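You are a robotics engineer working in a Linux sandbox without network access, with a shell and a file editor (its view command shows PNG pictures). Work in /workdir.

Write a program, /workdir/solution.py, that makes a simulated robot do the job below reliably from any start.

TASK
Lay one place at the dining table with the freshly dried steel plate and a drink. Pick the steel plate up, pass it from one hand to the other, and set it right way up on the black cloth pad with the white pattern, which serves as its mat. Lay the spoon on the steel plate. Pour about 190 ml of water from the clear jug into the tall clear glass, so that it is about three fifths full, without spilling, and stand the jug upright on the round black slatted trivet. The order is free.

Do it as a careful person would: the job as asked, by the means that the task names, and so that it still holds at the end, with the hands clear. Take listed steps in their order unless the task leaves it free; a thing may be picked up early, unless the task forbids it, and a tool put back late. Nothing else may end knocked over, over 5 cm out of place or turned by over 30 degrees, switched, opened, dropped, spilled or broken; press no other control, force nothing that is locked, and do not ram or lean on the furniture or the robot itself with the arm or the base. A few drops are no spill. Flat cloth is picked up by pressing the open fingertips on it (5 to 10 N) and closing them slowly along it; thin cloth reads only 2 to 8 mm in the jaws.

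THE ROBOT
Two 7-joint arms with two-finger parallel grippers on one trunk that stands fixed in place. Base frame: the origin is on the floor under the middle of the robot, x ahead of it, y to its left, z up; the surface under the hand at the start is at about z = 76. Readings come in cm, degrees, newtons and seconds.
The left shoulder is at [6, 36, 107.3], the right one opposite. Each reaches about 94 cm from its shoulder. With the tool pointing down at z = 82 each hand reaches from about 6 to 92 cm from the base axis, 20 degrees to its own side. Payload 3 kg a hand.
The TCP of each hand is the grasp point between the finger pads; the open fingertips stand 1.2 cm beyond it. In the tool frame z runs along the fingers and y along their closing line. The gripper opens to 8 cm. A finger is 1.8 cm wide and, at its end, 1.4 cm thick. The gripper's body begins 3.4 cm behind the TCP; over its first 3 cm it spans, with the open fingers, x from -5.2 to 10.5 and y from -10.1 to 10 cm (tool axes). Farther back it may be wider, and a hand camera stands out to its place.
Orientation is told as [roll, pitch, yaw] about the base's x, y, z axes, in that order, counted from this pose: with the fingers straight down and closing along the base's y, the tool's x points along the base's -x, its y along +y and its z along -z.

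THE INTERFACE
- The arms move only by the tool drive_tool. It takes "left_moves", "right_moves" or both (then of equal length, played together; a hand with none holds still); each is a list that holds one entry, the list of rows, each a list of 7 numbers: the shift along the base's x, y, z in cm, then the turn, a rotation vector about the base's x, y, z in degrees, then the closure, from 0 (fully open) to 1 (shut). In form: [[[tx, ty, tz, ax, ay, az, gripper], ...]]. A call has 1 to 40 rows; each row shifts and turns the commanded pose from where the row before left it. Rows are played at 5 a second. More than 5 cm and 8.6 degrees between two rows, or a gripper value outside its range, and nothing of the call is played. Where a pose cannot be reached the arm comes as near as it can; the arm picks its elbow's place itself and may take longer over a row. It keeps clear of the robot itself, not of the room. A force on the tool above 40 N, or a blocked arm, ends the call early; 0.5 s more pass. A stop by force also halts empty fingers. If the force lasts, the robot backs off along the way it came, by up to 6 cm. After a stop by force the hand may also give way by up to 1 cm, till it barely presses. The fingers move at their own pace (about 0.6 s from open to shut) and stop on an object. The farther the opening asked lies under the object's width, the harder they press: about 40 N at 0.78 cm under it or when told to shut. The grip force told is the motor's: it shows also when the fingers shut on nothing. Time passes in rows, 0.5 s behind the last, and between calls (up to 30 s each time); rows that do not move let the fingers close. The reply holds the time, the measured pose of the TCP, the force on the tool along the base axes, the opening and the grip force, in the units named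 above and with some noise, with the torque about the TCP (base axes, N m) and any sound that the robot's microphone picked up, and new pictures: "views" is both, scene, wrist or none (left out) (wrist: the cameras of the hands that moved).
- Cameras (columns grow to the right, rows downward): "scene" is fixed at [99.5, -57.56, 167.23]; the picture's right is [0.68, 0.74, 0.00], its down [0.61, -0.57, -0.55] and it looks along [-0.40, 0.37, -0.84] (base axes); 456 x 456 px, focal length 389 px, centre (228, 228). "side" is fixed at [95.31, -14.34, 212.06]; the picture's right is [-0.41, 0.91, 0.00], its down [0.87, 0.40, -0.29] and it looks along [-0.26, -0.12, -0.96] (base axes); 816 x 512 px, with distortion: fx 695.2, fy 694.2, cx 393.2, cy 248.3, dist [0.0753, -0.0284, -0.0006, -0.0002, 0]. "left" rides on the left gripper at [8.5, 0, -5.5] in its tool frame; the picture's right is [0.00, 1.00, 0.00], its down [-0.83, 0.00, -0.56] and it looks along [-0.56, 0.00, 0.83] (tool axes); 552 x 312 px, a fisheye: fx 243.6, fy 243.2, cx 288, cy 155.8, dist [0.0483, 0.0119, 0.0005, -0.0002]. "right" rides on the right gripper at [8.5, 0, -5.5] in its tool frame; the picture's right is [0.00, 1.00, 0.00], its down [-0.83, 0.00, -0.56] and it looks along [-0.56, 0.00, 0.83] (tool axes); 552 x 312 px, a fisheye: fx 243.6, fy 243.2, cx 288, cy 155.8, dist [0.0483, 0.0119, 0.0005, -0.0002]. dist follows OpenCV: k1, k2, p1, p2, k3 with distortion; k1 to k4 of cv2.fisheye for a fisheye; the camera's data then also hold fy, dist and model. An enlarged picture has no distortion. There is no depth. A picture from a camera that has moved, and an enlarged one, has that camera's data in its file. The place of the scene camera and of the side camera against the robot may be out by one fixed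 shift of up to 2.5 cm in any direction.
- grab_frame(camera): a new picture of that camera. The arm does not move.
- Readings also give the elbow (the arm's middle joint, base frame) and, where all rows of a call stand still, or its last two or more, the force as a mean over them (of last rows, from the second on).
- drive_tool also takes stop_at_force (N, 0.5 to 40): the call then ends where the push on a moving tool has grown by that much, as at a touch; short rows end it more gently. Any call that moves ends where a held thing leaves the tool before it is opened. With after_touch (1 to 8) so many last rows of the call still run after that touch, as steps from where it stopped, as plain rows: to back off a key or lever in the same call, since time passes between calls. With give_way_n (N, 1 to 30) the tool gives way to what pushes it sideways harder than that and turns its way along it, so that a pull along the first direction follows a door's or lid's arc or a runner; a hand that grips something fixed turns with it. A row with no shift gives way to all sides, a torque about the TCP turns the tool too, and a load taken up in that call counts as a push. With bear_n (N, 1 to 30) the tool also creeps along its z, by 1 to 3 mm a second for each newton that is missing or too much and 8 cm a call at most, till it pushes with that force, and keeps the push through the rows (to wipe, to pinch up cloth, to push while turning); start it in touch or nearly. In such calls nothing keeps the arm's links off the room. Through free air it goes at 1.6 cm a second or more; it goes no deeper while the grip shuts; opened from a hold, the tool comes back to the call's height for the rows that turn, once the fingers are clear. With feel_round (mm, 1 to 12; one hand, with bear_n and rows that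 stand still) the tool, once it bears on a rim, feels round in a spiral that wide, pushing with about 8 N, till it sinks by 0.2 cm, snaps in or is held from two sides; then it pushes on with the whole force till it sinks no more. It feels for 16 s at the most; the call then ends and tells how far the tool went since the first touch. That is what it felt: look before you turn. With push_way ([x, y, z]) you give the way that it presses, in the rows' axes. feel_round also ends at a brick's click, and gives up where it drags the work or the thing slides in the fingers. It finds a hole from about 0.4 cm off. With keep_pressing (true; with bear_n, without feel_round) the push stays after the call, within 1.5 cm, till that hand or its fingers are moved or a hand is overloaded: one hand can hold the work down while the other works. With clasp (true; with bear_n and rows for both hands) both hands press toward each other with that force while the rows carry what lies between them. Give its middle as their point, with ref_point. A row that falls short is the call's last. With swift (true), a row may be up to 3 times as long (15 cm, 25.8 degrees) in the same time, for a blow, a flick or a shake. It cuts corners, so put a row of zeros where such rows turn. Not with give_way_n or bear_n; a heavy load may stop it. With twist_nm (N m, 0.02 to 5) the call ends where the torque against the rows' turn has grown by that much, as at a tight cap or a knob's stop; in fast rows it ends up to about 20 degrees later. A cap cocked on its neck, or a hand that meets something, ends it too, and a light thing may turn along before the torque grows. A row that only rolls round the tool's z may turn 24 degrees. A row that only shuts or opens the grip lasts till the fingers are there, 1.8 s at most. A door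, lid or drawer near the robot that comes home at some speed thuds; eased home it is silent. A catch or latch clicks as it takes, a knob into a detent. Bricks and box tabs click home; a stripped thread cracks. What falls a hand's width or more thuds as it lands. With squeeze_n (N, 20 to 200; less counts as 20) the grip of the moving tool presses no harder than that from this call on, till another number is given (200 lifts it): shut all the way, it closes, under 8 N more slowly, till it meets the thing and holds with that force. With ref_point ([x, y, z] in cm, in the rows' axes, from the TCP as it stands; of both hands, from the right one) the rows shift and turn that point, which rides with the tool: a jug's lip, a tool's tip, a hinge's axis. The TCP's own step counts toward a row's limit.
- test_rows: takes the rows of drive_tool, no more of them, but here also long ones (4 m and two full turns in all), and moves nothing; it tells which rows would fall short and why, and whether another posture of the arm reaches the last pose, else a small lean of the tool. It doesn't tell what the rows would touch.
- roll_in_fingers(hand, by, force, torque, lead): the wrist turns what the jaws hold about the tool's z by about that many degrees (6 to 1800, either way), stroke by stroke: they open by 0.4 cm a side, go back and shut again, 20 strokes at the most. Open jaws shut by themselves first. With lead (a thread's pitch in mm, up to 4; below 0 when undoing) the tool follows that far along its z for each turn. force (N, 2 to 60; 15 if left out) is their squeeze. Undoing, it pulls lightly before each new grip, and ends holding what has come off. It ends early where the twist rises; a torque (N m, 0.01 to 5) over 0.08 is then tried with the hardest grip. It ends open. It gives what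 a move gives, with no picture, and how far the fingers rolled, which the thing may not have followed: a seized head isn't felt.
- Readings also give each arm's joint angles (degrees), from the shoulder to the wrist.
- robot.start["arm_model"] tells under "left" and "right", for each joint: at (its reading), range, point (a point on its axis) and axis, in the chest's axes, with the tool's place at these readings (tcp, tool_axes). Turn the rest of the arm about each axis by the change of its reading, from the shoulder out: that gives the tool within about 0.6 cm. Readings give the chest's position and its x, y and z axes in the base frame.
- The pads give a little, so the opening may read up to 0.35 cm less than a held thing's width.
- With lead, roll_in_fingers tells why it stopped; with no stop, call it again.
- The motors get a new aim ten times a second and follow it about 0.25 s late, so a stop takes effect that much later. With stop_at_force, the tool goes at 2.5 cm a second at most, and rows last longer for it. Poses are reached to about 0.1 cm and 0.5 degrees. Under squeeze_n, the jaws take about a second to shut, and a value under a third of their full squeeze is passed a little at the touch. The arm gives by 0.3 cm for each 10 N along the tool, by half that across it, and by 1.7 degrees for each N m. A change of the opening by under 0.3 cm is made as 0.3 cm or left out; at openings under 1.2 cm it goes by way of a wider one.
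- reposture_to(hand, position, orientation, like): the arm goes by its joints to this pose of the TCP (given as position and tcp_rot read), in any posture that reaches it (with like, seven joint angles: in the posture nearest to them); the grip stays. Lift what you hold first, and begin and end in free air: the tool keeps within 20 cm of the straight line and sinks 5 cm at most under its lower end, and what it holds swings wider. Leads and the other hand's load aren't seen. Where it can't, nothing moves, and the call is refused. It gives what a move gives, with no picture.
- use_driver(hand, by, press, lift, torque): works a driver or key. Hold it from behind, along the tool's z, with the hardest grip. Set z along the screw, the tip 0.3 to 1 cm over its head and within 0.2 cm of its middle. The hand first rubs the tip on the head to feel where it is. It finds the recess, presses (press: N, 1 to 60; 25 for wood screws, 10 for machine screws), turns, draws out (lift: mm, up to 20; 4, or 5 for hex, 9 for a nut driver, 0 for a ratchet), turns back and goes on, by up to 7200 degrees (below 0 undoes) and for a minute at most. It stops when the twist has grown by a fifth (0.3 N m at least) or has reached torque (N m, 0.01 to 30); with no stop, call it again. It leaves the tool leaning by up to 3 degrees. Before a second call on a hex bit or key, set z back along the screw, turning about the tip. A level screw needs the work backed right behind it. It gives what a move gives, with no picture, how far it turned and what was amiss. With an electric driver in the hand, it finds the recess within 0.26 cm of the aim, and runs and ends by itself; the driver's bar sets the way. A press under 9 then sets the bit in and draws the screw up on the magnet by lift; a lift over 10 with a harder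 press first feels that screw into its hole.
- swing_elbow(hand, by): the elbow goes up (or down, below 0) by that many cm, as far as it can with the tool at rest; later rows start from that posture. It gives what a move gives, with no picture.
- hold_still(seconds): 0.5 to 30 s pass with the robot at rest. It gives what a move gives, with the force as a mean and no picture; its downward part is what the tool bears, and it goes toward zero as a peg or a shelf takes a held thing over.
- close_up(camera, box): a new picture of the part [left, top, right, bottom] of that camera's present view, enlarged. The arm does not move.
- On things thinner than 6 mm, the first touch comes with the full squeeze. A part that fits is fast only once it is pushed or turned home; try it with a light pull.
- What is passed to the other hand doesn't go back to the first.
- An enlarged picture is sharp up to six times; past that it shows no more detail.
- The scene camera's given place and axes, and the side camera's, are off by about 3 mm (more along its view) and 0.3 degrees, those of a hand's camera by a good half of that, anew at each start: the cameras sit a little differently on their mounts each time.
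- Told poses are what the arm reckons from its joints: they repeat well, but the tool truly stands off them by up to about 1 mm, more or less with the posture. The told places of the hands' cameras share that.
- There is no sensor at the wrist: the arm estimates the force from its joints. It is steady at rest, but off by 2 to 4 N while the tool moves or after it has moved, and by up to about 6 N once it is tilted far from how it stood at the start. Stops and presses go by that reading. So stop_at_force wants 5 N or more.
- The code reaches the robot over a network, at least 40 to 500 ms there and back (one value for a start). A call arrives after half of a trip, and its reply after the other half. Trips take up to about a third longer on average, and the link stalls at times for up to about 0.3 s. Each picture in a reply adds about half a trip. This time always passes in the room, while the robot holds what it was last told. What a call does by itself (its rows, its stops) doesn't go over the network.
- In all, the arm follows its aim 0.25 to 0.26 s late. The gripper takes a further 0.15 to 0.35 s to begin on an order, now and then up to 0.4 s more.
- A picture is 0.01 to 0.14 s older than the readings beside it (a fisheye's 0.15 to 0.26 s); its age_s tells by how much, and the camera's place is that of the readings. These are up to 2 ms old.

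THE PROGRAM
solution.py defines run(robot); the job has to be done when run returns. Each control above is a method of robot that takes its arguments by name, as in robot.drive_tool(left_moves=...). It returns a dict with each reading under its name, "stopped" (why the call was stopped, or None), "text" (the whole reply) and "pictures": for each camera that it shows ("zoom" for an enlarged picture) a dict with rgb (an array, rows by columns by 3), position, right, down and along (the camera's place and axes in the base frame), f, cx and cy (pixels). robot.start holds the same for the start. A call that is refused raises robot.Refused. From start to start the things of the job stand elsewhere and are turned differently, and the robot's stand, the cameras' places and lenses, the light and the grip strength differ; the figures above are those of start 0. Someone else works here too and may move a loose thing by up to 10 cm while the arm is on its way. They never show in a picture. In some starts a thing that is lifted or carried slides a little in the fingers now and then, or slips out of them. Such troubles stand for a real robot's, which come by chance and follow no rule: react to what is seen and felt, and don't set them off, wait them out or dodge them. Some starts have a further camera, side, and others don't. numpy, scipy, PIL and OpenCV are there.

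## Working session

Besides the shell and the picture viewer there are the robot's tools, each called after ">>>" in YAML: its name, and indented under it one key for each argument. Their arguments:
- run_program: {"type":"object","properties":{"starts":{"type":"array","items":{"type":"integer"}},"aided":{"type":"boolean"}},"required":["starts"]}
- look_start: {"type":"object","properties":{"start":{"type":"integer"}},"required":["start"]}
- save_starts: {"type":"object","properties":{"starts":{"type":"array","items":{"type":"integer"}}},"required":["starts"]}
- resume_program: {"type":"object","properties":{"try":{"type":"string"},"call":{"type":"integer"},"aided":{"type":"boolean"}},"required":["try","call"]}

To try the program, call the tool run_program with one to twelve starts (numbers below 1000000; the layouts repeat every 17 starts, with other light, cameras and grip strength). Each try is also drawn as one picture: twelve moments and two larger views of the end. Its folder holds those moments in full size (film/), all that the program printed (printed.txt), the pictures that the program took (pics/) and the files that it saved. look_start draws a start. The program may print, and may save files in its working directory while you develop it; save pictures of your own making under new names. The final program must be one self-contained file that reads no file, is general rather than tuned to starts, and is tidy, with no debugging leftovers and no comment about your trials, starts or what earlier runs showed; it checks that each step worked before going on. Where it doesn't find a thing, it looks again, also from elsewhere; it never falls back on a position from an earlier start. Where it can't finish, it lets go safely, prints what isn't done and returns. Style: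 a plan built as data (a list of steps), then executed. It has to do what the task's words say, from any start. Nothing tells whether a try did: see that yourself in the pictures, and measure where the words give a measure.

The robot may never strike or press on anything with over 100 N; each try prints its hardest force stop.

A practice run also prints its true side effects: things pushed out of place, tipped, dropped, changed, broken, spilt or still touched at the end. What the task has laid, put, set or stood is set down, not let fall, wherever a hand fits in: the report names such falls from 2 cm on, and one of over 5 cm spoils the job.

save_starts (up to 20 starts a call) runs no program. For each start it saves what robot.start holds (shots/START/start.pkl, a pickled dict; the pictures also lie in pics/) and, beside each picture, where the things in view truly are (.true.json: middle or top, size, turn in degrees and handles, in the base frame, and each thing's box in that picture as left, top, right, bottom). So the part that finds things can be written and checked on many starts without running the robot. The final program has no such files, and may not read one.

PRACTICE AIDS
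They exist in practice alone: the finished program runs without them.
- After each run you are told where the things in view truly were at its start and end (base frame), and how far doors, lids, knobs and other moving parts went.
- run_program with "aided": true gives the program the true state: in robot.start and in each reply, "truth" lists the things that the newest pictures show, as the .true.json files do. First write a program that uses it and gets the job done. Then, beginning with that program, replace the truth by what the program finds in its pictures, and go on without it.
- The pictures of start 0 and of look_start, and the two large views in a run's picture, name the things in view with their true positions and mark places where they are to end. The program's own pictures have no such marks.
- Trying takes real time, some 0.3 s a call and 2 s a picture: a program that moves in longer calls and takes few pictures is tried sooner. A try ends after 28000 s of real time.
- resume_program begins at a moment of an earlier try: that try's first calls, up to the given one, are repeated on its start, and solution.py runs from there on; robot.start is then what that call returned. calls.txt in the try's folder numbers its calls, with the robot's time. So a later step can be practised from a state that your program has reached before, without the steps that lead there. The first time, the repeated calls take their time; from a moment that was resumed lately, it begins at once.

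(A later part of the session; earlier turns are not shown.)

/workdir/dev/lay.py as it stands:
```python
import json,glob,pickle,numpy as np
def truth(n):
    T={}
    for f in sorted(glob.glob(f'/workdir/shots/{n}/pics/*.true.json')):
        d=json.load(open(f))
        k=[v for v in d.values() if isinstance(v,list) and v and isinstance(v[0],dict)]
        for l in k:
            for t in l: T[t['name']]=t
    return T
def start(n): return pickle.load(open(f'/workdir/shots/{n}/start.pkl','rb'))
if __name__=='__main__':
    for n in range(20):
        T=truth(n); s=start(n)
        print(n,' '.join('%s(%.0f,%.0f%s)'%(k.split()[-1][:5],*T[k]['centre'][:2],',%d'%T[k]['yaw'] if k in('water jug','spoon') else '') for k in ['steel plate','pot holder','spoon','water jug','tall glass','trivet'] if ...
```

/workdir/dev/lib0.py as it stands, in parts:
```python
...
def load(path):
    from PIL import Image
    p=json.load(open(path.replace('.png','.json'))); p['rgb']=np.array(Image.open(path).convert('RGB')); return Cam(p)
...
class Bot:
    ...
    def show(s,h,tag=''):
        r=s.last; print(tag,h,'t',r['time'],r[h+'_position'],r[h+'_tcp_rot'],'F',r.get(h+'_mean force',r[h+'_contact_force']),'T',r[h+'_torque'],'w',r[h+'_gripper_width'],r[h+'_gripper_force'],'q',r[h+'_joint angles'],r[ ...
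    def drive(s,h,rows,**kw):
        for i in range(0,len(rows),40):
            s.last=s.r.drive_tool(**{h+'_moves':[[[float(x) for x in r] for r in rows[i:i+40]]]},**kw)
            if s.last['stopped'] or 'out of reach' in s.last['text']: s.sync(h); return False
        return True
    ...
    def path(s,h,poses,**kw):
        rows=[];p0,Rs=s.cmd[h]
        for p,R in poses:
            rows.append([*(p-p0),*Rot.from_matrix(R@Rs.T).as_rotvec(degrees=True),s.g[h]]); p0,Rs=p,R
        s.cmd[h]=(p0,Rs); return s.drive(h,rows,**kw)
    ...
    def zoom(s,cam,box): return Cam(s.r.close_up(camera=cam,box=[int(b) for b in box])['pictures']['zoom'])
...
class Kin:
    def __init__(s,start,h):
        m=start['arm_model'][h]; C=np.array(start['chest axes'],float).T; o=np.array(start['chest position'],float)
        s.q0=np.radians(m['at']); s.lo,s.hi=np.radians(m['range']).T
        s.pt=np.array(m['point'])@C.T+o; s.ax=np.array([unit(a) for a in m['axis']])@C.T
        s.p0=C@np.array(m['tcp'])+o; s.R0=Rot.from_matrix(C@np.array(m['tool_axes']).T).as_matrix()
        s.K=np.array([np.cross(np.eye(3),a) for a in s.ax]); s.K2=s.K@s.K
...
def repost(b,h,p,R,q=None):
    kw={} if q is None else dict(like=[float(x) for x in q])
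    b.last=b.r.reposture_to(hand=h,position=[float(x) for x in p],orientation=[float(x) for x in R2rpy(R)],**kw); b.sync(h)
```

View /tmp/v/a.png

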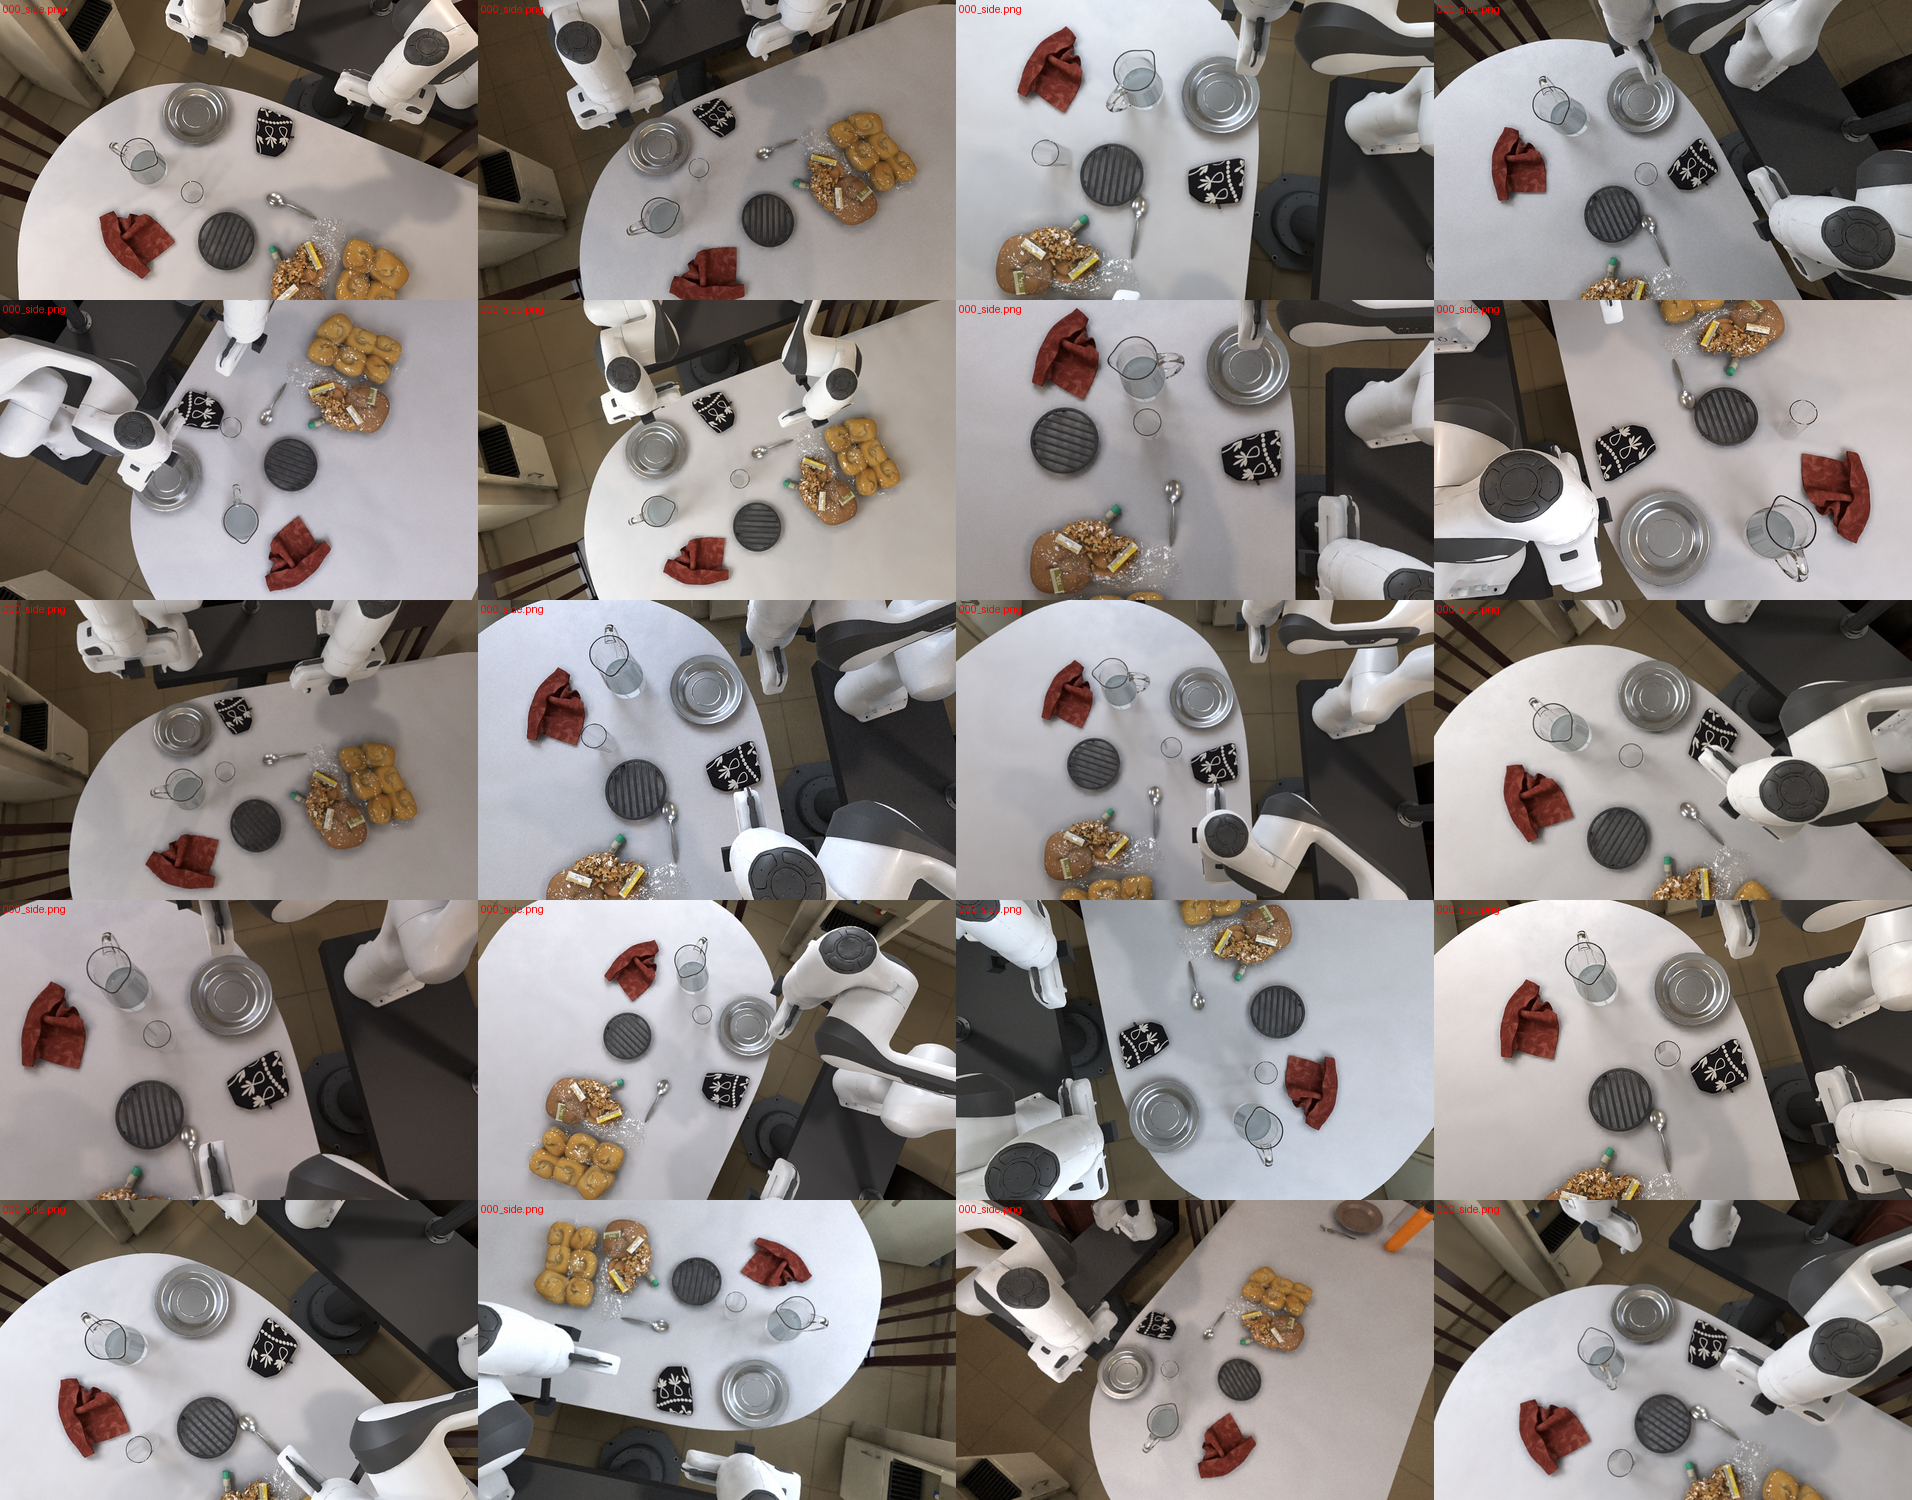

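```bash
cd /workdir; ls runs/007_start0/pics | head -30; f=$(ls runs/007_start0/pics/*zoom.json | head -1); cat $f; echo; python - <<'E'
import glob,json,sys
from PIL import Image
for f in sorted(glob.glob('/workdir/runs/*/pics/*zoom.png'))[::6]:
    j=json.load(open(f.replace('.png','.json'))); print(f[14:],Image.open(f).size,j['f'],j['cx'],j['cy'])
sys.path.insert(0,'dev')
from lay import *; from lib0 import *
s=start(0); print(s['arm_model']['right']); print(s.keys()); print(s['text'])
K=Kin(s,'right'); p,R,P,X=K.fk(K.q0); print(P.round(1),X.round(2),p)
for n in range(0,20,3):
    s=start(n); print({c:(v['rgb'].shape,v['f'],v.get('model')) for c,v in s['pictures'].items()})
E
```

```text
000_left.json
000_left.png
000_right.json
000_right.png
000_scene.json
000_scene.png
000_side.json
000_side.png
001_scene.json
001_scene.png
010_scene.json
010_scene.png
012_scene.json
012_scene.png
014_left.json
014_left.png
018_scene.json
018_scene.png
020_scene.json
020_scene.png
023_scene.json
023_scene.png
024_zoom.json
024_zoom.png
029_scene.json
029_scene.png
030_zoom.json
030_zoom.png
035_scene.json
035_scene.png
{"position": [62.4, -12.1, 100.1], "right": [0.7428, 0.6696, -0.0028], "down": [0.3277, -0.36, 0.8736], "along": [0.5839, -0.6497, -0.4868], "f": 679.6, "cx": 279.0, "cy": 232.2, "age_s": 0.19}
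002_start0/pics/001_zoom.png (456, 456) 1773.0 515.3 -396.7
003_start0/pics/003_zoom.png (552, 552) 538.5 278.7 280.9
003_start0/pics/028_zoom.png (552, 552) 639.1 -0.2 -20.7
006_start0/pics/009_zoom.png (456, 456) 1477.5 399.0 -277.4
006_start34/pics/009_zoom.png (456, 456) 1721.7 76.0 -273.6
007_start0/pics/048_zoom.png (552, 552) 679.6 279.0 232.2
007_start0/pics/080_zoom.png (456, 456) 1477.5 129.2 -79.8
{'at': [-2.7, -23.39, -2.02, 124.33, -0.83, 79.1, -4.31], 'range': [[-164.0, 164.0], [-99.0, 99.0], [-164.0, 164.0], [6.0, 174.0], [-164.0, 164.0], [-33.0, 179.0], [-209.0, 119.0]], 'point': [[6.0, -36.0, 0.0], [6.0, -36.0, 0.0], [-6.53, -35.41, 29.0], [1.01, -36.06, 32.28], [40.16, -39.18, 33.08], [40.16, -39.18, 33.08], [48.92, -39.85, 22.37]], 'axis': [[0.0, 0.0, 1.0], [0.0471, 0.9989, 0.0], [-0.3966, 0.0187, 0.9178], [0.0793, 0.9968, 0.014], [0.9789, -0.0752, -0.19], [0.0765, 0.9971, -0.0002], [-0.001, -0.0001, -1.0]], 'slides': [False, False, False, False, False, False, False], 'tcp': [48.91, -39.86, 12.37], 'tool_axes': [[-1.0, 0.0013, 0.001], [0.0013, 1.0, -0.0001], [-0.001, -0.0001, -1.0]]}
dict_keys(['stopped', 'text', 'time', 'left_position', 'left_tcp_rot', 'left_contact_force', 'left_torque', 'left_gripper_width', 'left_gripper_force', 'left_joint angles', 'left_elbow', 'right_position', 'right_tcp_rot', 'right_contact_force', 'right_torque', 'right_gripper_width', 'right_gripper_force', 'right_joint angles', 'right_elbow', 'chest position', 'chest axes', 'pictures', 'arm_model'])
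time: 0.0
left_position: [48.43, 2.85, 120.02]
left_tcp_rot: [0.0, 0.0, 0.0]
left_contact_force: [0.0, 0.0, 0.0]
left_torque: [0.0, 0.0, 0.0]
left_gripper_width: 8.01
left_gripper_force: 0.0
left_joint angles: [31.0, -4.5, 6.7, 104.7, 0.5, 79.8, 37.6]
left_elbow: [10.38, 32.21, 139.39]
right_position: [48.91, -39.87, 119.68]
right_tcp_rot: [0.0, 0.1, -0.1]
right_contact_force: [0.0, 0.0, 0.0]
right_torque: [0.0, 0.0, 0.0]
right_gripper_width: 8.01
right_gripper_force: 0.0
right_joint angles: [-2.7, -23.4, -2.0, 124.3, -0.8, 79.1, -4.3]
right_elbow: [1.01, -36.1, 139.61]
chest position: [-0.01, -0.0, 107.3]
chest axes: [[1.0, 0.0, 0.0], [0.0, 1.0, 0.0], [0.0, 0.0, 1.0]]
[[[  6.  -36.  107.3]
  [  6.  -36.  107.3]
  [ -6.5 -35.4 136.3]
  [  1.  -36.1 139.6]
  [ 40.2 -39.2 140.4]
  [ 40.2 -39.2 140.4]
  [ 48.9 -39.8 129.7]]] [[[ 0.    0.    1.  ]
  [ 0.05  1.    0.  ]
  [-0.4   0.02  0.92]
  [ 0.08  1.    0.01]
  [ 0.98 -0.08 -0.19]
  [ 0.08  1.   -0.  ]
  [-0.   -0.   -1.  ]]] [[ 48.9  -39.86 119.67]]
{'scene': ((456, 456, 3), 388.8, None), 'right': ((312, 552, 3), 243.6, 'fisheye'), 'left': ((312, 552, 3), 243.6, 'fisheye'), 'side': ((512, 816, 3), 695.2, 'radial')}
{'scene': ((456, 456, 3), 388.4, None), 'right': ((312, 552, 3), 243.6, 'fisheye'), 'left': ((312, 552, 3), 243.6, 'fisheye'), 'side': ((512, 816, 3), 530.9, 'radial')}
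{'scene': ((456, 456, 3), 403.5, None), 'right': ((312, 552, 3), 243.6, 'fisheye'), 'left': ((312, 552, 3), 243.6, 'fisheye'), 'side': ((512, 816, 3), 670.2, 'radial')}
{'scene': ((456, 456, 3), 420.9, None), 'right': ((312, 552, 3), 243.6, 'fisheye'), 'left': ((312, 552, 3), 243.6, 'fisheye'), 'side': ((512, 816, 3), 578.1, 'radial')}
{'scene': ((456, 456, 3), 507.0, None), 'right': ((312, 552, 3), 243.6, 'fisheye'), 'left': ((312, 552, 3), 243.6, 'fisheye'), 'side': ((512, 816, 3), 675.3, 'radial')}
{'scene': ((456, 456, 3), 435.7, None), 'right': ((312, 552, 3), 243.6, 'fisheye'), 'left': ((312, 552, 3), 243.6, 'fisheye'), 'side': ((512, 816, 3), 609.9, 'radial')}
{'scene': ((456, 456, 3), 604.0, None), 'right': ((312, 552, 3), 243.6, 'fisheye'), 'left': ((312, 552, 3), 243.6, 'fisheye'), 'side': ((512, 816, 3), 414.8, 'radial')}
```

```bash
cd /workdir; mkdir -p src; cat > src/a_base.py <<'E'
"""Lay one place at the table: the plate on its mat, the spoon on the plate,
water in the glass and the jug on the trivet.

Lengths are in cm, angles in degrees, poses are 4 x 4 matrices in the base frame.
The job is the list PLAN at the end of the file; run() executes it.
"""
import warnings
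from collections import namedtuple

import cv2
import numpy as np
from scipy.spatial.transform import Rotation

TABLE = 76.0
X, Y, Z = np.eye(3)


class Trouble(Exception):
    """A step did not work out; the plan decides where to go on."""


# ------------------------------------------------------------------ geometry

def vec(*values):
    return np.array(values, float)


def unit(v):
    return np.asarray(v, float) / np.linalg.norm(v, axis=-1, keepdims=True)


def sin(angle):
    return np.sin(np.radians(angle))


def cos(angle):
    return np.cos(np.radians(angle))


def heading(angle):
    """Level unit vector(s) at this angle from the base's x."""
    return np.stack([cos(angle), sin(angle), np.zeros(np.shape(angle))], -1)


def bearing(v):
    return np.degrees(np.arctan2(v[1], v[0]))


def wrap(angle):
    return (angle + 180.0) % 360.0 - 180.0


def gap(a, b):
    """Level distance between two points."""
    return float(np.hypot(a[0] - b[0], a[1] - b[1]))


def turn(rotvec):
    return Rotation.from_rotvec(rotvec, degrees=True).as_matrix()


def turn_between(start, end):
    return Rotation.from_matrix(end[..., :3, :3] @ np.swapaxes(start[..., :3, :3], -1, -2)).as_rotvec(degrees=True)


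def pose(position=(0, 0, 0), axes=np.eye(3)):
    shape = np.broadcast_shapes(np.shape(position)[:-1], np.shape(axes)[:-2])
    result = np.tile(np.eye(4), shape + (1, 1))
    result[..., :3, :3], result[..., :3, 3] = axes, position
    return result


def aimed(position, z, x):
    """Pose whose z is given and whose x is as near to the given one as can be."""
    z = unit(z)
    x = unit(x - np.dot(x, z) * z)
    return pose(position, np.c_[x, np.cross(z, x), z])


def standing(position, yaw=0.0):
    return pose(position, turn(Z * yaw))


def shifted(start, shift):
    return pose(start[:3, 3] + shift, start[:3, :3])


def backed(start, distance):
    return shifted(start, -distance * start[:3, 2])


def at_height(start, z):
    return shifted(start, Z * (z - start[2, 3]))


def carry(frame, points):
    """Points of a frame (or of many frames) in the base frame."""
    return points @ np.swapaxes(frame[..., :3, :3], -1, -2) + frame[..., None, :3, 3]


def inverse(frame):
    return np.linalg.inv(frame)


def between(start, end, share):
    position = start[..., :3, 3] + share * (end[..., :3, 3] - start[..., :3, 3])
    return pose(position, turn(share * turn_between(start, end)) @ start[..., :3, :3])


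def steps_between(start, end, length, angle):
    shift = np.linalg.norm(end[..., :3, 3] - start[..., :3, 3], axis=-1).max()
    swing = np.linalg.norm(turn_between(start, end), axis=-1).max()
    return int(max(1, np.ceil(shift / length - 1e-6), np.ceil(swing / angle - 1e-6)))


def circle(radius, height, count=72):
    return heading(np.arange(count) * 360.0 / count) * radius + Z * height


# ------------------------------------------------------------------- cameras

class View:
    """A picture with the camera that took it."""

    def __init__(self, data):
        self.rgb = data['rgb']
        self.frame = pose(data['position'], np.c_[data['right'], data['down'], data['along']])
        self.focal = vec(data['f'], data.get('fy') or data['f'])
        self.centre = vec(data['cx'], data['cy'])
        self.fisheye = data.get('model') == 'fisheye'
        self.dist = np.r_[data['dist'] if data.get('model') else [], np.zeros(5)]
        self.size = vec(*self.rgb.shape[1::-1])

    def project(self, points, frame=None):
        frame = self.frame if frame is None else frame
        local = (np.asarray(points) - frame[:3, 3]) @ frame[:3, :3]
        side, depth, k = local[..., :2], local[..., 2:], self.dist
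        if self.fisheye:
            radius = np.linalg.norm(side, axis=-1, keepdims=True) + 1e-9
            angle = np.arctan2(radius, depth)
            flat = side / radius * angle * np.polyval([k[3], k[2], k[1], k[0], 1], np.minimum(angle, 1.6) ** 2)
        else:
            flat = side / np.maximum(depth, 1e-3)
            if k.any():
                flat = flat * np.polyval([k[4], k[1], k[0], 1], np.minimum((flat ** 2).sum(-1, keepdims=True), 1.5))
        return flat * self.focal + self.centre

    def shows(self, pixels, border=2):
        return ((pixels > border) & (pixels < self.size - border)).all(-1)

    def scale_at(self, point):
        """Pixels to a centimetre at this point."""
        return self.focal[0] / np.linalg.norm(point - self.frame[:3, 3])


def sample(image, pixels):
    """Values of an image at pixel places of any shape."""
    flat = np.clip(pixels.reshape(-1, 2) - 0.5, -9, 9999).astype(np.float32)
    count = len(flat)
    flat = np.vstack([flat, np.zeros((-count % 1024, 2), np.float32)]).reshape(-1, 1024, 2)
    values = cv2.remap(image, flat, None, cv2.INTER_LINEAR, borderMode=cv2.BORDER_CONSTANT)
    return values.reshape((-1,) + image.shape[2:])[:count].reshape(pixels.shape[:-1] + image.shape[2:])


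E
cat > src/b_arm.py <<'E'
# ---------------------------------------------------------------------- arms

FINGERS_DOWN = np.diag([-1.0, 1.0, -1.0])
SIGHT = vec(-sin(24), 0, cos(24))      # middle of the hand camera's free view, tool axes
HIGH = 113.0                           # the TCP travels at this height or above

# The hand and the wrist as balls (x, y, z, radius) in the tool frame.
HAND = np.array([(x, y, z, 1.3) for x in (-1, 1) for y in (-9, -4.5, 0, 4.5, 9) for z in (-4.6, -9.5)]
                + [(0, y, z, 1.3) for y in (-4.8, 4.8) for z in (0, -2.3)]
                + [(-4.0, 0, -6.5, 2.3), (5.0, 0, -8.0, 2.2), (9.1, 0, -6.8, 2.9),
                   (0, 0, -13.5, 5.2), (0, 0, -18.0, 5.2), (0, 0, -22.0, 5.5)])
NOTHING = np.zeros((0, 4))

Track = namedtuple('Track', 'joints poses links slack')


class Arm:
    """One arm: its kinematics, and its moves with the commanded pose kept in step."""

    def __init__(self, link, side):
        self.link, self.side = link, side
        start = link.reply
        model = start['arm_model'][side]
        chest = pose(start['chest position'], np.array(start['chest axes'], float).T)
        self.zero = np.radians(model['at'])
        self.low, self.high = np.radians(model['range']).T
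        self.points = carry(chest, np.array(model['point'], float))
        self.axes = unit(model['axis']) @ chest[:3, :3].T
        self.skews = np.array([np.cross(np.eye(3), axis) for axis in self.axes])
        self.tool = chest @ pose(model['tcp'], Rotation.from_matrix(np.array(model['tool_axes']).T).as_matrix())
        self.shoulder = self.points[0]
        self.camera = View(start['pictures'][side])
        self.mount = inverse(self.measured) @ self.camera.frame
        self.aim = self.measured
        self.closure = float(np.clip(1 - self.width / 8.0, 0, 1))

    # readings

    @property
    def measured(self):
        reply = self.link.reply
        axes = Rotation.from_euler('xyz', reply[self.side + '_tcp_rot'], degrees=True).as_matrix() @ FINGERS_DOWN
        return pose(reply[self.side + '_position'], axes)

    @property
    def joints(self):
        return np.radians(self.link.reply[self.side + '_joint angles'])

    @property
    def width(self):
        return self.link.reply[self.side + '_gripper_width']

    @property
    def force(self):
        reply = self.link.reply
        return np.array(reply.get(self.side + '_mean force') or reply[self.side + '_contact_force'], float)

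    # kinematics, for many postures at once

    def forward(self, joints):
        count = len(joints)
        axes, shift = np.tile(np.eye(3), (count, 1, 1)), np.zeros((count, 3))
        points, lines = np.empty((count, 7, 3)), np.empty((count, 7, 3))
        for j, skew in enumerate(self.skews):
            points[:, j], lines[:, j] = axes @ self.points[j] + shift, axes @ self.axes[j]
            angle = (joints[:, j] - self.zero[j])[:, None, None]
            axes = axes @ (np.eye(3) + np.sin(angle) * skew + (1 - np.cos(angle)) * (skew @ skew))
            shift = points[:, j] - axes @ self.points[j]
        return pose(shift, axes) @ self.tool, points, lines

    def solve(self, joints, goals, rounds, centring=0.0):
        """Damped least squares; gives the joints, the miss in cm and the joints' places."""
        for done in range(rounds + 1):
            tool, points, lines = self.forward(joints)
            error = np.c_[(goals[..., :3, 3] - tool[:, :3, 3]) / 30, np.radians(turn_between(tool, goals))]
            miss = np.linalg.norm(error, axis=1)
            if done == rounds:
                return joints, miss * 30, points
            transposed = np.concatenate([np.cross(lines, tool[:, None, :3, 3] - points) / 30, lines], 2)
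            jacobian = transposed.transpose(0, 2, 1)
            undo = transposed @ np.linalg.inv(jacobian @ transposed + 1e-3 * np.eye(6))
            step = (undo @ (error * np.minimum(1, 0.5 / (miss + 1e-9))[:, None])[..., None])[..., 0]
            if centring and done < rounds - 3:
                pull = -centring * ((2 * joints - self.low - self.high) / (self.high - self.low)) ** 3
                step += pull - (undo @ jacobian @ pull[..., None])[..., 0]
            joints = np.clip(joints + np.clip(step, -0.4, 0.4), self.low, self.high)

    def slack(self, joints):
        """Degrees to the nearest joint stop; a stretched elbow counts as one."""
        to_stop = np.degrees(np.minimum(joints - self.low, self.high - joints).min(-1))
        return np.minimum(to_stop, np.degrees(joints[..., 3]) - 30)

    def postures(self, goals, keep=3):
        """Up to `keep` different elbow-up postures for each goal: (goal numbers, joints)."""
        seeds = np.radians([(q1, 10, -q1 / 2, 100, q5, q6, q7) for q1 in (-40, 40) for q7 in (-130, 40)
                            for q5, q6 in ((0, 70), (-100, 40), (100, 40))])
        seeds = np.vstack([self.joints, seeds])
        joints, miss, points = self.solve(np.tile(seeds, (len(goals), 1)), np.repeat(goals, len(seeds), 0), 35, 0.3)
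        good = (miss < 0.2) & (points[:, 3, 2] > self.shoulder[2] - 2) & (np.abs(joints[:, [0, 2]]).max(1) < 2.1)
        merit = np.minimum(self.slack(joints), 35) - 2 * np.abs(joints - self.joints).sum(1)
        chosen = []
        for first in range(0, len(joints), len(seeds)):
            kept = []
            for i in sorted(range(first, first + len(seeds)), key=lambda n: -merit[n]):
                if good[i] and len(kept) < keep and all(np.abs(joints[i] - joints[k]).max() > 0.7 for k in kept):
                    kept.append(i)
            chosen += kept
        chosen = np.array(chosen, int)
        return chosen // len(seeds), joints[chosen]

    def track(self, joints, routes):
        """Follow routes (route, key, 4, 4) from the given postures, without moving."""
        poses = [routes[:, 0]]
        for key in range(1, routes.shape[1]):
            count = steps_between(routes[:, key - 1], routes[:, key], 4.0, 12.0)
            poses += [between(routes[:, key - 1], routes[:, key], (n + 1) / count) for n in range(count)]
        slack, links = np.full(len(routes), np.inf), []
        for number, goal in enumerate(poses):
            joints, miss, points = self.solve(joints, goal, 4)
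            if number or len(poses) == 1:
                slack = np.minimum(slack, self.slack(joints) - 20 * np.maximum(miss - 0.2, 0))
            links.append(forearm(points))
        return Track(joints, np.stack(poses, 1), np.stack(links, 1), slack)

    def balls(self):
        """The arm as it stands, as balls in the base frame."""
        points = self.forward(self.joints[None])[1]
        return np.vstack([placed(self.aim, HAND), forearm(points)[0]])

    # moves

    def play(self, poses, **options):
        """Drive through the poses, a row each. Gives the reason where it was cut short."""
        for first in range(0, len(poses), 40):
            rows = self.rows(poses[first:first + 40])
            reply = self.link.call('drive_tool', **{self.side + '_moves': [rows]}, **options)
            self.aim = poses[first:first + 40][-1]
            if reply['stopped'] or 'out of reach' in reply['text']:
                self.aim = self.measured
                return reply['stopped'] or 'out of reach'
        return None

    def rows(self, poses):
        return [[*map(float, end[:3, 3] - start[:3, 3]), *map(float, turn_between(start, end)), self.closure]
                for start, end in zip([self.aim] + list(poses), poses)]

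    def move(self, *keys, speed=3.0, spin=6.0, eased=False, **options):
        """Go through the keys in straight lines, by at most `speed` cm and `spin` degrees a row."""
        poses = []
        for start, end in zip((self.aim,) + keys, keys):
            count = steps_between(start, end, speed, spin)
            shares = np.linspace(0, 1, count + 1)[1:]
            if eased:
                shares = 0.5 - 0.5 * np.cos(np.linspace(0, np.pi, int(count * 1.6) + 3)[1:])
            poses += [between(start, end, share) for share in shares]
        return self.play(poses, **options)

    def go(self, *keys, **options):
        """A move that has to arrive."""
        reason = self.move(*keys, **options)
        if reason:
            raise Trouble(f'the {self.side} hand was stopped: {reason.strip()}')

    def reaches(self, *keys):
        text = self.link.robot.test_rows(**{self.side + '_moves': [self.rows(keys)]})['text']
        return 'fall short' not in text

    def grip(self, closure, squeeze=200):
        self.closure = float(closure)
        self.play([self.aim] * 4, squeeze_n=squeeze)
        return self.width

    def swing_to(self, goal, joints):
        """Go by the joints; False where the robot refuses."""
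        with warnings.catch_warnings():
            warnings.simplefilter('ignore')
            angles = Rotation.from_matrix(goal[:3, :3] @ FINGERS_DOWN).as_euler('xyz', degrees=True)
        try:
            self.link.call('reposture_to', hand=self.side, position=goal[:3, 3].tolist(),
                           orientation=angles.tolist(), like=np.degrees(joints).tolist())
        except self.link.robot.Refused:
            return False
        self.aim = self.measured
        return not self.link.reply['stopped'] and not self.move(goal)

    def looking(self, target, azimuth, slant, distance, roll=0.0):
        """Tool pose from which the camera looks at the target along that way."""
        sight = heading(azimuth) * sin(slant) - Z * cos(slant)
        back = turn(sight * roll) @ (-heading(azimuth) * cos(slant) - Z * sin(slant))
        return aimed(target - distance * sight, sight, back) @ inverse(aimed(self.mount[:3, 3], SIGHT, X))


def placed(frames, balls):
    centres = carry(frames, balls[:, :3])
    return np.concatenate([centres, np.broadcast_to(balls[:, 3:], centres.shape[:-1] + (1,))], -1)


def forearm(points):
    """Balls from the wrist to the elbow."""
    shares = np.linspace(0, 1, 5)[None, :, None]
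    centres = points[:, None, 4] * (1 - shares) + points[:, None, 3] * shares
    return np.concatenate([centres, np.full(centres.shape[:-1] + (1,), 7.0)], -1)


def room_to_posts(balls, posts):
    """Least distance of each route's balls from upright cylinders (x, y, radius, top)."""
    room = np.full(len(balls), 99.0)
    for x, y, radius, top in posts:
        out = np.hypot(balls[..., 0] - x, balls[..., 1] - y) - radius
        over = balls[..., 2] - top
        distance = np.hypot(np.maximum(out, 0), np.maximum(over, 0)) + np.minimum(np.maximum(out, over), 0)
        room = np.minimum(room, (distance - balls[..., 3]).reshape(len(balls), -1).min(1))
    return room


def room_to_balls(balls, others):
    room = np.full(len(balls), 99.0)
    for other in others:
        distance = np.linalg.norm(balls[..., :3] - other[:3], axis=-1) - balls[..., 3] - other[3]
        room = np.minimum(room, distance.reshape(len(balls), -1).min(1))
    return room


class Link:
    """The connection to the robot; keeps the newest readings."""

    def __init__(self, robot):
        self.robot, self.reply = robot, robot.start

    def call(self, tool, **arguments):
        self.reply = getattr(self.robot, tool)(**arguments)
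        return self.reply

    def wait(self, seconds=0.5):
        self.call('hold_still', seconds=seconds)

    def picture(self, camera):
        return View(self.robot.grab_frame(camera=camera)['pictures'][camera])

    def close_up(self, camera, box):
        return View(self.robot.close_up(camera=camera, box=[int(edge) for edge in box])['pictures']['zoom'])


E
cat > dev/build.sh <<'E'
#!/bin/bash
# build.sh [extra dev files...] : concatenates src/*.py (+ extras) into solution.py
cd /workdir; cat src/[a-z]_*.py "$@" > solution.py; python -m py_compile solution.py && wc -l solution.py
E
chmod +x dev/build.sh
cat > dev/collect.py <<'E'

import pickle,os
def run(robot):
    link=Link(robot); arms={s:Arm(link,s) for s in('left','right')}; data=[]
    T={t['name']:t for t in robot.start['truth']}; rng=np.random.default_rng(int(os.getcwd().split('start')[-1]))
    def keep(tag,r,cam):
        for t in r.get('truth',[]): T[t['name']]=t
        p=dict(r['pictures'][cam]); data.append((tag,p,dict(T),{s:(a.measured,a.width) for s,a in arms.items()}))
    def zoom(tag,cam,box): keep(tag,robot.close_up(camera=cam,box=[int(b) for b in box]),'zoom')
    def goto(a,goals):
        goals=np.array(goals); n,q=a.postures(goals,1); o=[b for b in arms.values() if b is not a][0]
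        for i,j in zip(n,q):
            if a.slack(j)>8 and room_to_balls(placed(goals[i][None],HAND),o.balls())[0]>3 and a.swing_to(goals[i],j): link.wait(); return i
        print('no pose'); return None
    for c in robot.start['pictures']: keep('start_'+c,robot.start,c)
    for k,(x,sl) in enumerate([(48,5),(82,25)]):
        for s,y in(('right',-42),('left',2)):
            a=arms[s]; goto(a,[a.looking(vec(x,y,TABLE),0,l,54/cos(l)) for l in(sl,sl+8,sl+16)])
            print(s,a.aim[:3,3].round(),np.degrees(a.joints).round())
        for s in arms:
            keep('survey_'+s,robot.grab_frame(camera=s),s)
            zoom('surveyz_'+s,s,[80,0,296,216]); zoom('surveyz_'+s,s,[280,0,496,216])
    home={'left':pose((40,35,122),FINGERS_DOWN),'right':pose((35,-55,122),FINGERS_DOWN)}
    goto(arms['left'],[home['left']])
    for name,s,z,rad in [('steel plate','right',2.6,15),('water jug','right',21,10),('tall glass','right',12.5,8),('trivet','right',1.8,13),('pot holder','right',1,13),('spoon','left',1,13)]:
        a=arms[s]
        if s=='left': goto(arms['right'],[home['right']])
        t=T[name]; c=vec(*t['centre'][:2],TABLE+z)+np.r_[rng.normal(0,1,2),0]
        if name=='water jug': c-=2.2*heading(t['yaw'])
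        az=bearing(c-a.shoulder); h=max(119-c[2],26)
        i=goto(a,[a.looking(c,az,l,h/cos(l)) for l in(12,20,28,36,44)]); print(name,i,a.aim[:3,3].round(),np.degrees(a.joints).round(),link.reply['time'])
        uv=a.camera.project(c+np.r_[circle(rad,0,12)],a.measured@a.mount); lo,hi=np.maximum(uv.min(0),0),np.minimum(uv.max(0),a.camera.size)
        zoom('look_'+name,s,[*lo,*hi])
    a=arms['left']; t=T['spoon']; c=vec(*t['centre'][:2],TABLE)+2.3*heading(t['yaw'])
    g=aimed(c+Z*37,-Z,heading(t['yaw'])); g2=aimed(c+Z*37,-Z,-heading(t['yaw']))
    if goto(a,[g,g2]) is not None:
        a.grip(.5); a.go(at_height(a.aim,TABLE+22)); link.wait(); zoom('near_spoon','left',[150,0,426,276]); a.go(at_height(a.aim,120))
    goto(a,[home['left']]); keep('end_scene',robot.grab_frame(camera='scene'),'scene')
    pickle.dump(data,open('data.pkl','wb'))
E
dev/build.sh dev/collect.py
```

```text
446 solution.py
```

>>> run_program:
  starts: [2]
  aided: true

```text
start 2: the program crashed; ended at 79 s after 62 calls; force stops 0; side effects: none; picture: runs/012_start2/film.png
truly, at the start (base frame, cm): steel plate middle [51.0, -38.0, 77.4], turned -90.0 degrees; pot holder middle [48.5, -12.9, 76.9]; spoon middle [70.0, 3.0, 76.8], turned -90.0 degrees; water jug middle [74.8, -34.4, 86.5], turned 55.0 degrees; tall glass middle [94.3, -14.4, 82.3], turned 74.0 degrees; trivet middle [79.0, -11.0, 76.9], turned -90.0 degrees
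truly, at the end (base frame, cm): steel plate middle [51.0, -38.0, 77.4], turned -90.0 degrees; pot holder middle [48.5, -12.9, 76.9]; spoon middle [70.0, 3.0, 76.8], turned -90.0 degrees; water jug middle [74.8, -34.4, 86.5], turned 55.0 degrees; tall glass middle [94.3, -14.4, 82.3], turned 74.0 degrees; trivet middle [79.0, -11.0, 76.9], turned -90.0 degrees; lid middle [84.9, 2.4, 77.1], turned -44.0 degrees
right [ 49. -42. 122.] [ -4.  -9.  -3. 104.  -3. 104.  -6.]
left [ 50.   2. 122.] [ 22.  10.  14.  82.   9. 103.  36.]
right [ 65. -42. 125.] [-3.  6. -3. 85.  0. 87. -6.]
left [ 65.   2. 125.] [27. 30.  6. 50. -3. 99. 31.]
steel plate 0 [ 50. -38. 112.] [ -2. -14.  -1. 125.  -0.  81.   0.] 32.5
water jug 0 [ 75. -39. 116.] [ -2.  42.  -1.  42.   1. 108.  -0.] 38.6
tall glass 4 [ 77. -18. 117.] [14. 20.  1. 84. -1. 56.  0.] 43.8
trivet 1 [ 72. -13. 113.] [18. 32.  3. 63. -2. 89.  1.] 48.2
pot holder 0 [ 47. -14. 112.] [ 20.  -8.   7. 119.   1.  82.  -1.] 53.7
spoon 1 [ 65.   6. 113.] [33. 21. -7. 80.  2. 82. -2.] 65.1
Traceback (most recent call last):
  File "solution.py", line 444, in run
    a.grip(.5); a.go(at_height(a.aim,TABLE+22)); link.wait(); zoom('near_spoon','left',[150,0,426,276]); a.go(at_height(a.aim,120))
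                                                                                                         ~~~~^^^^^^^^^^^^^^^^^^^^^^
  File "solution.py", line 326, in go
    raise Trouble(f'the {self.side} hand was stopped: {reason.strip()}')
<run_path>.Trouble: the left hand was stopped: out of reach
```

```bash
cd /workdir; sed -i 's/a.go(at_height(a.aim,120))/a.move(at_height(a.aim,113))/' dev/collect.py; dev/build.sh dev/collect.py
```

```text
446 solution.py
```

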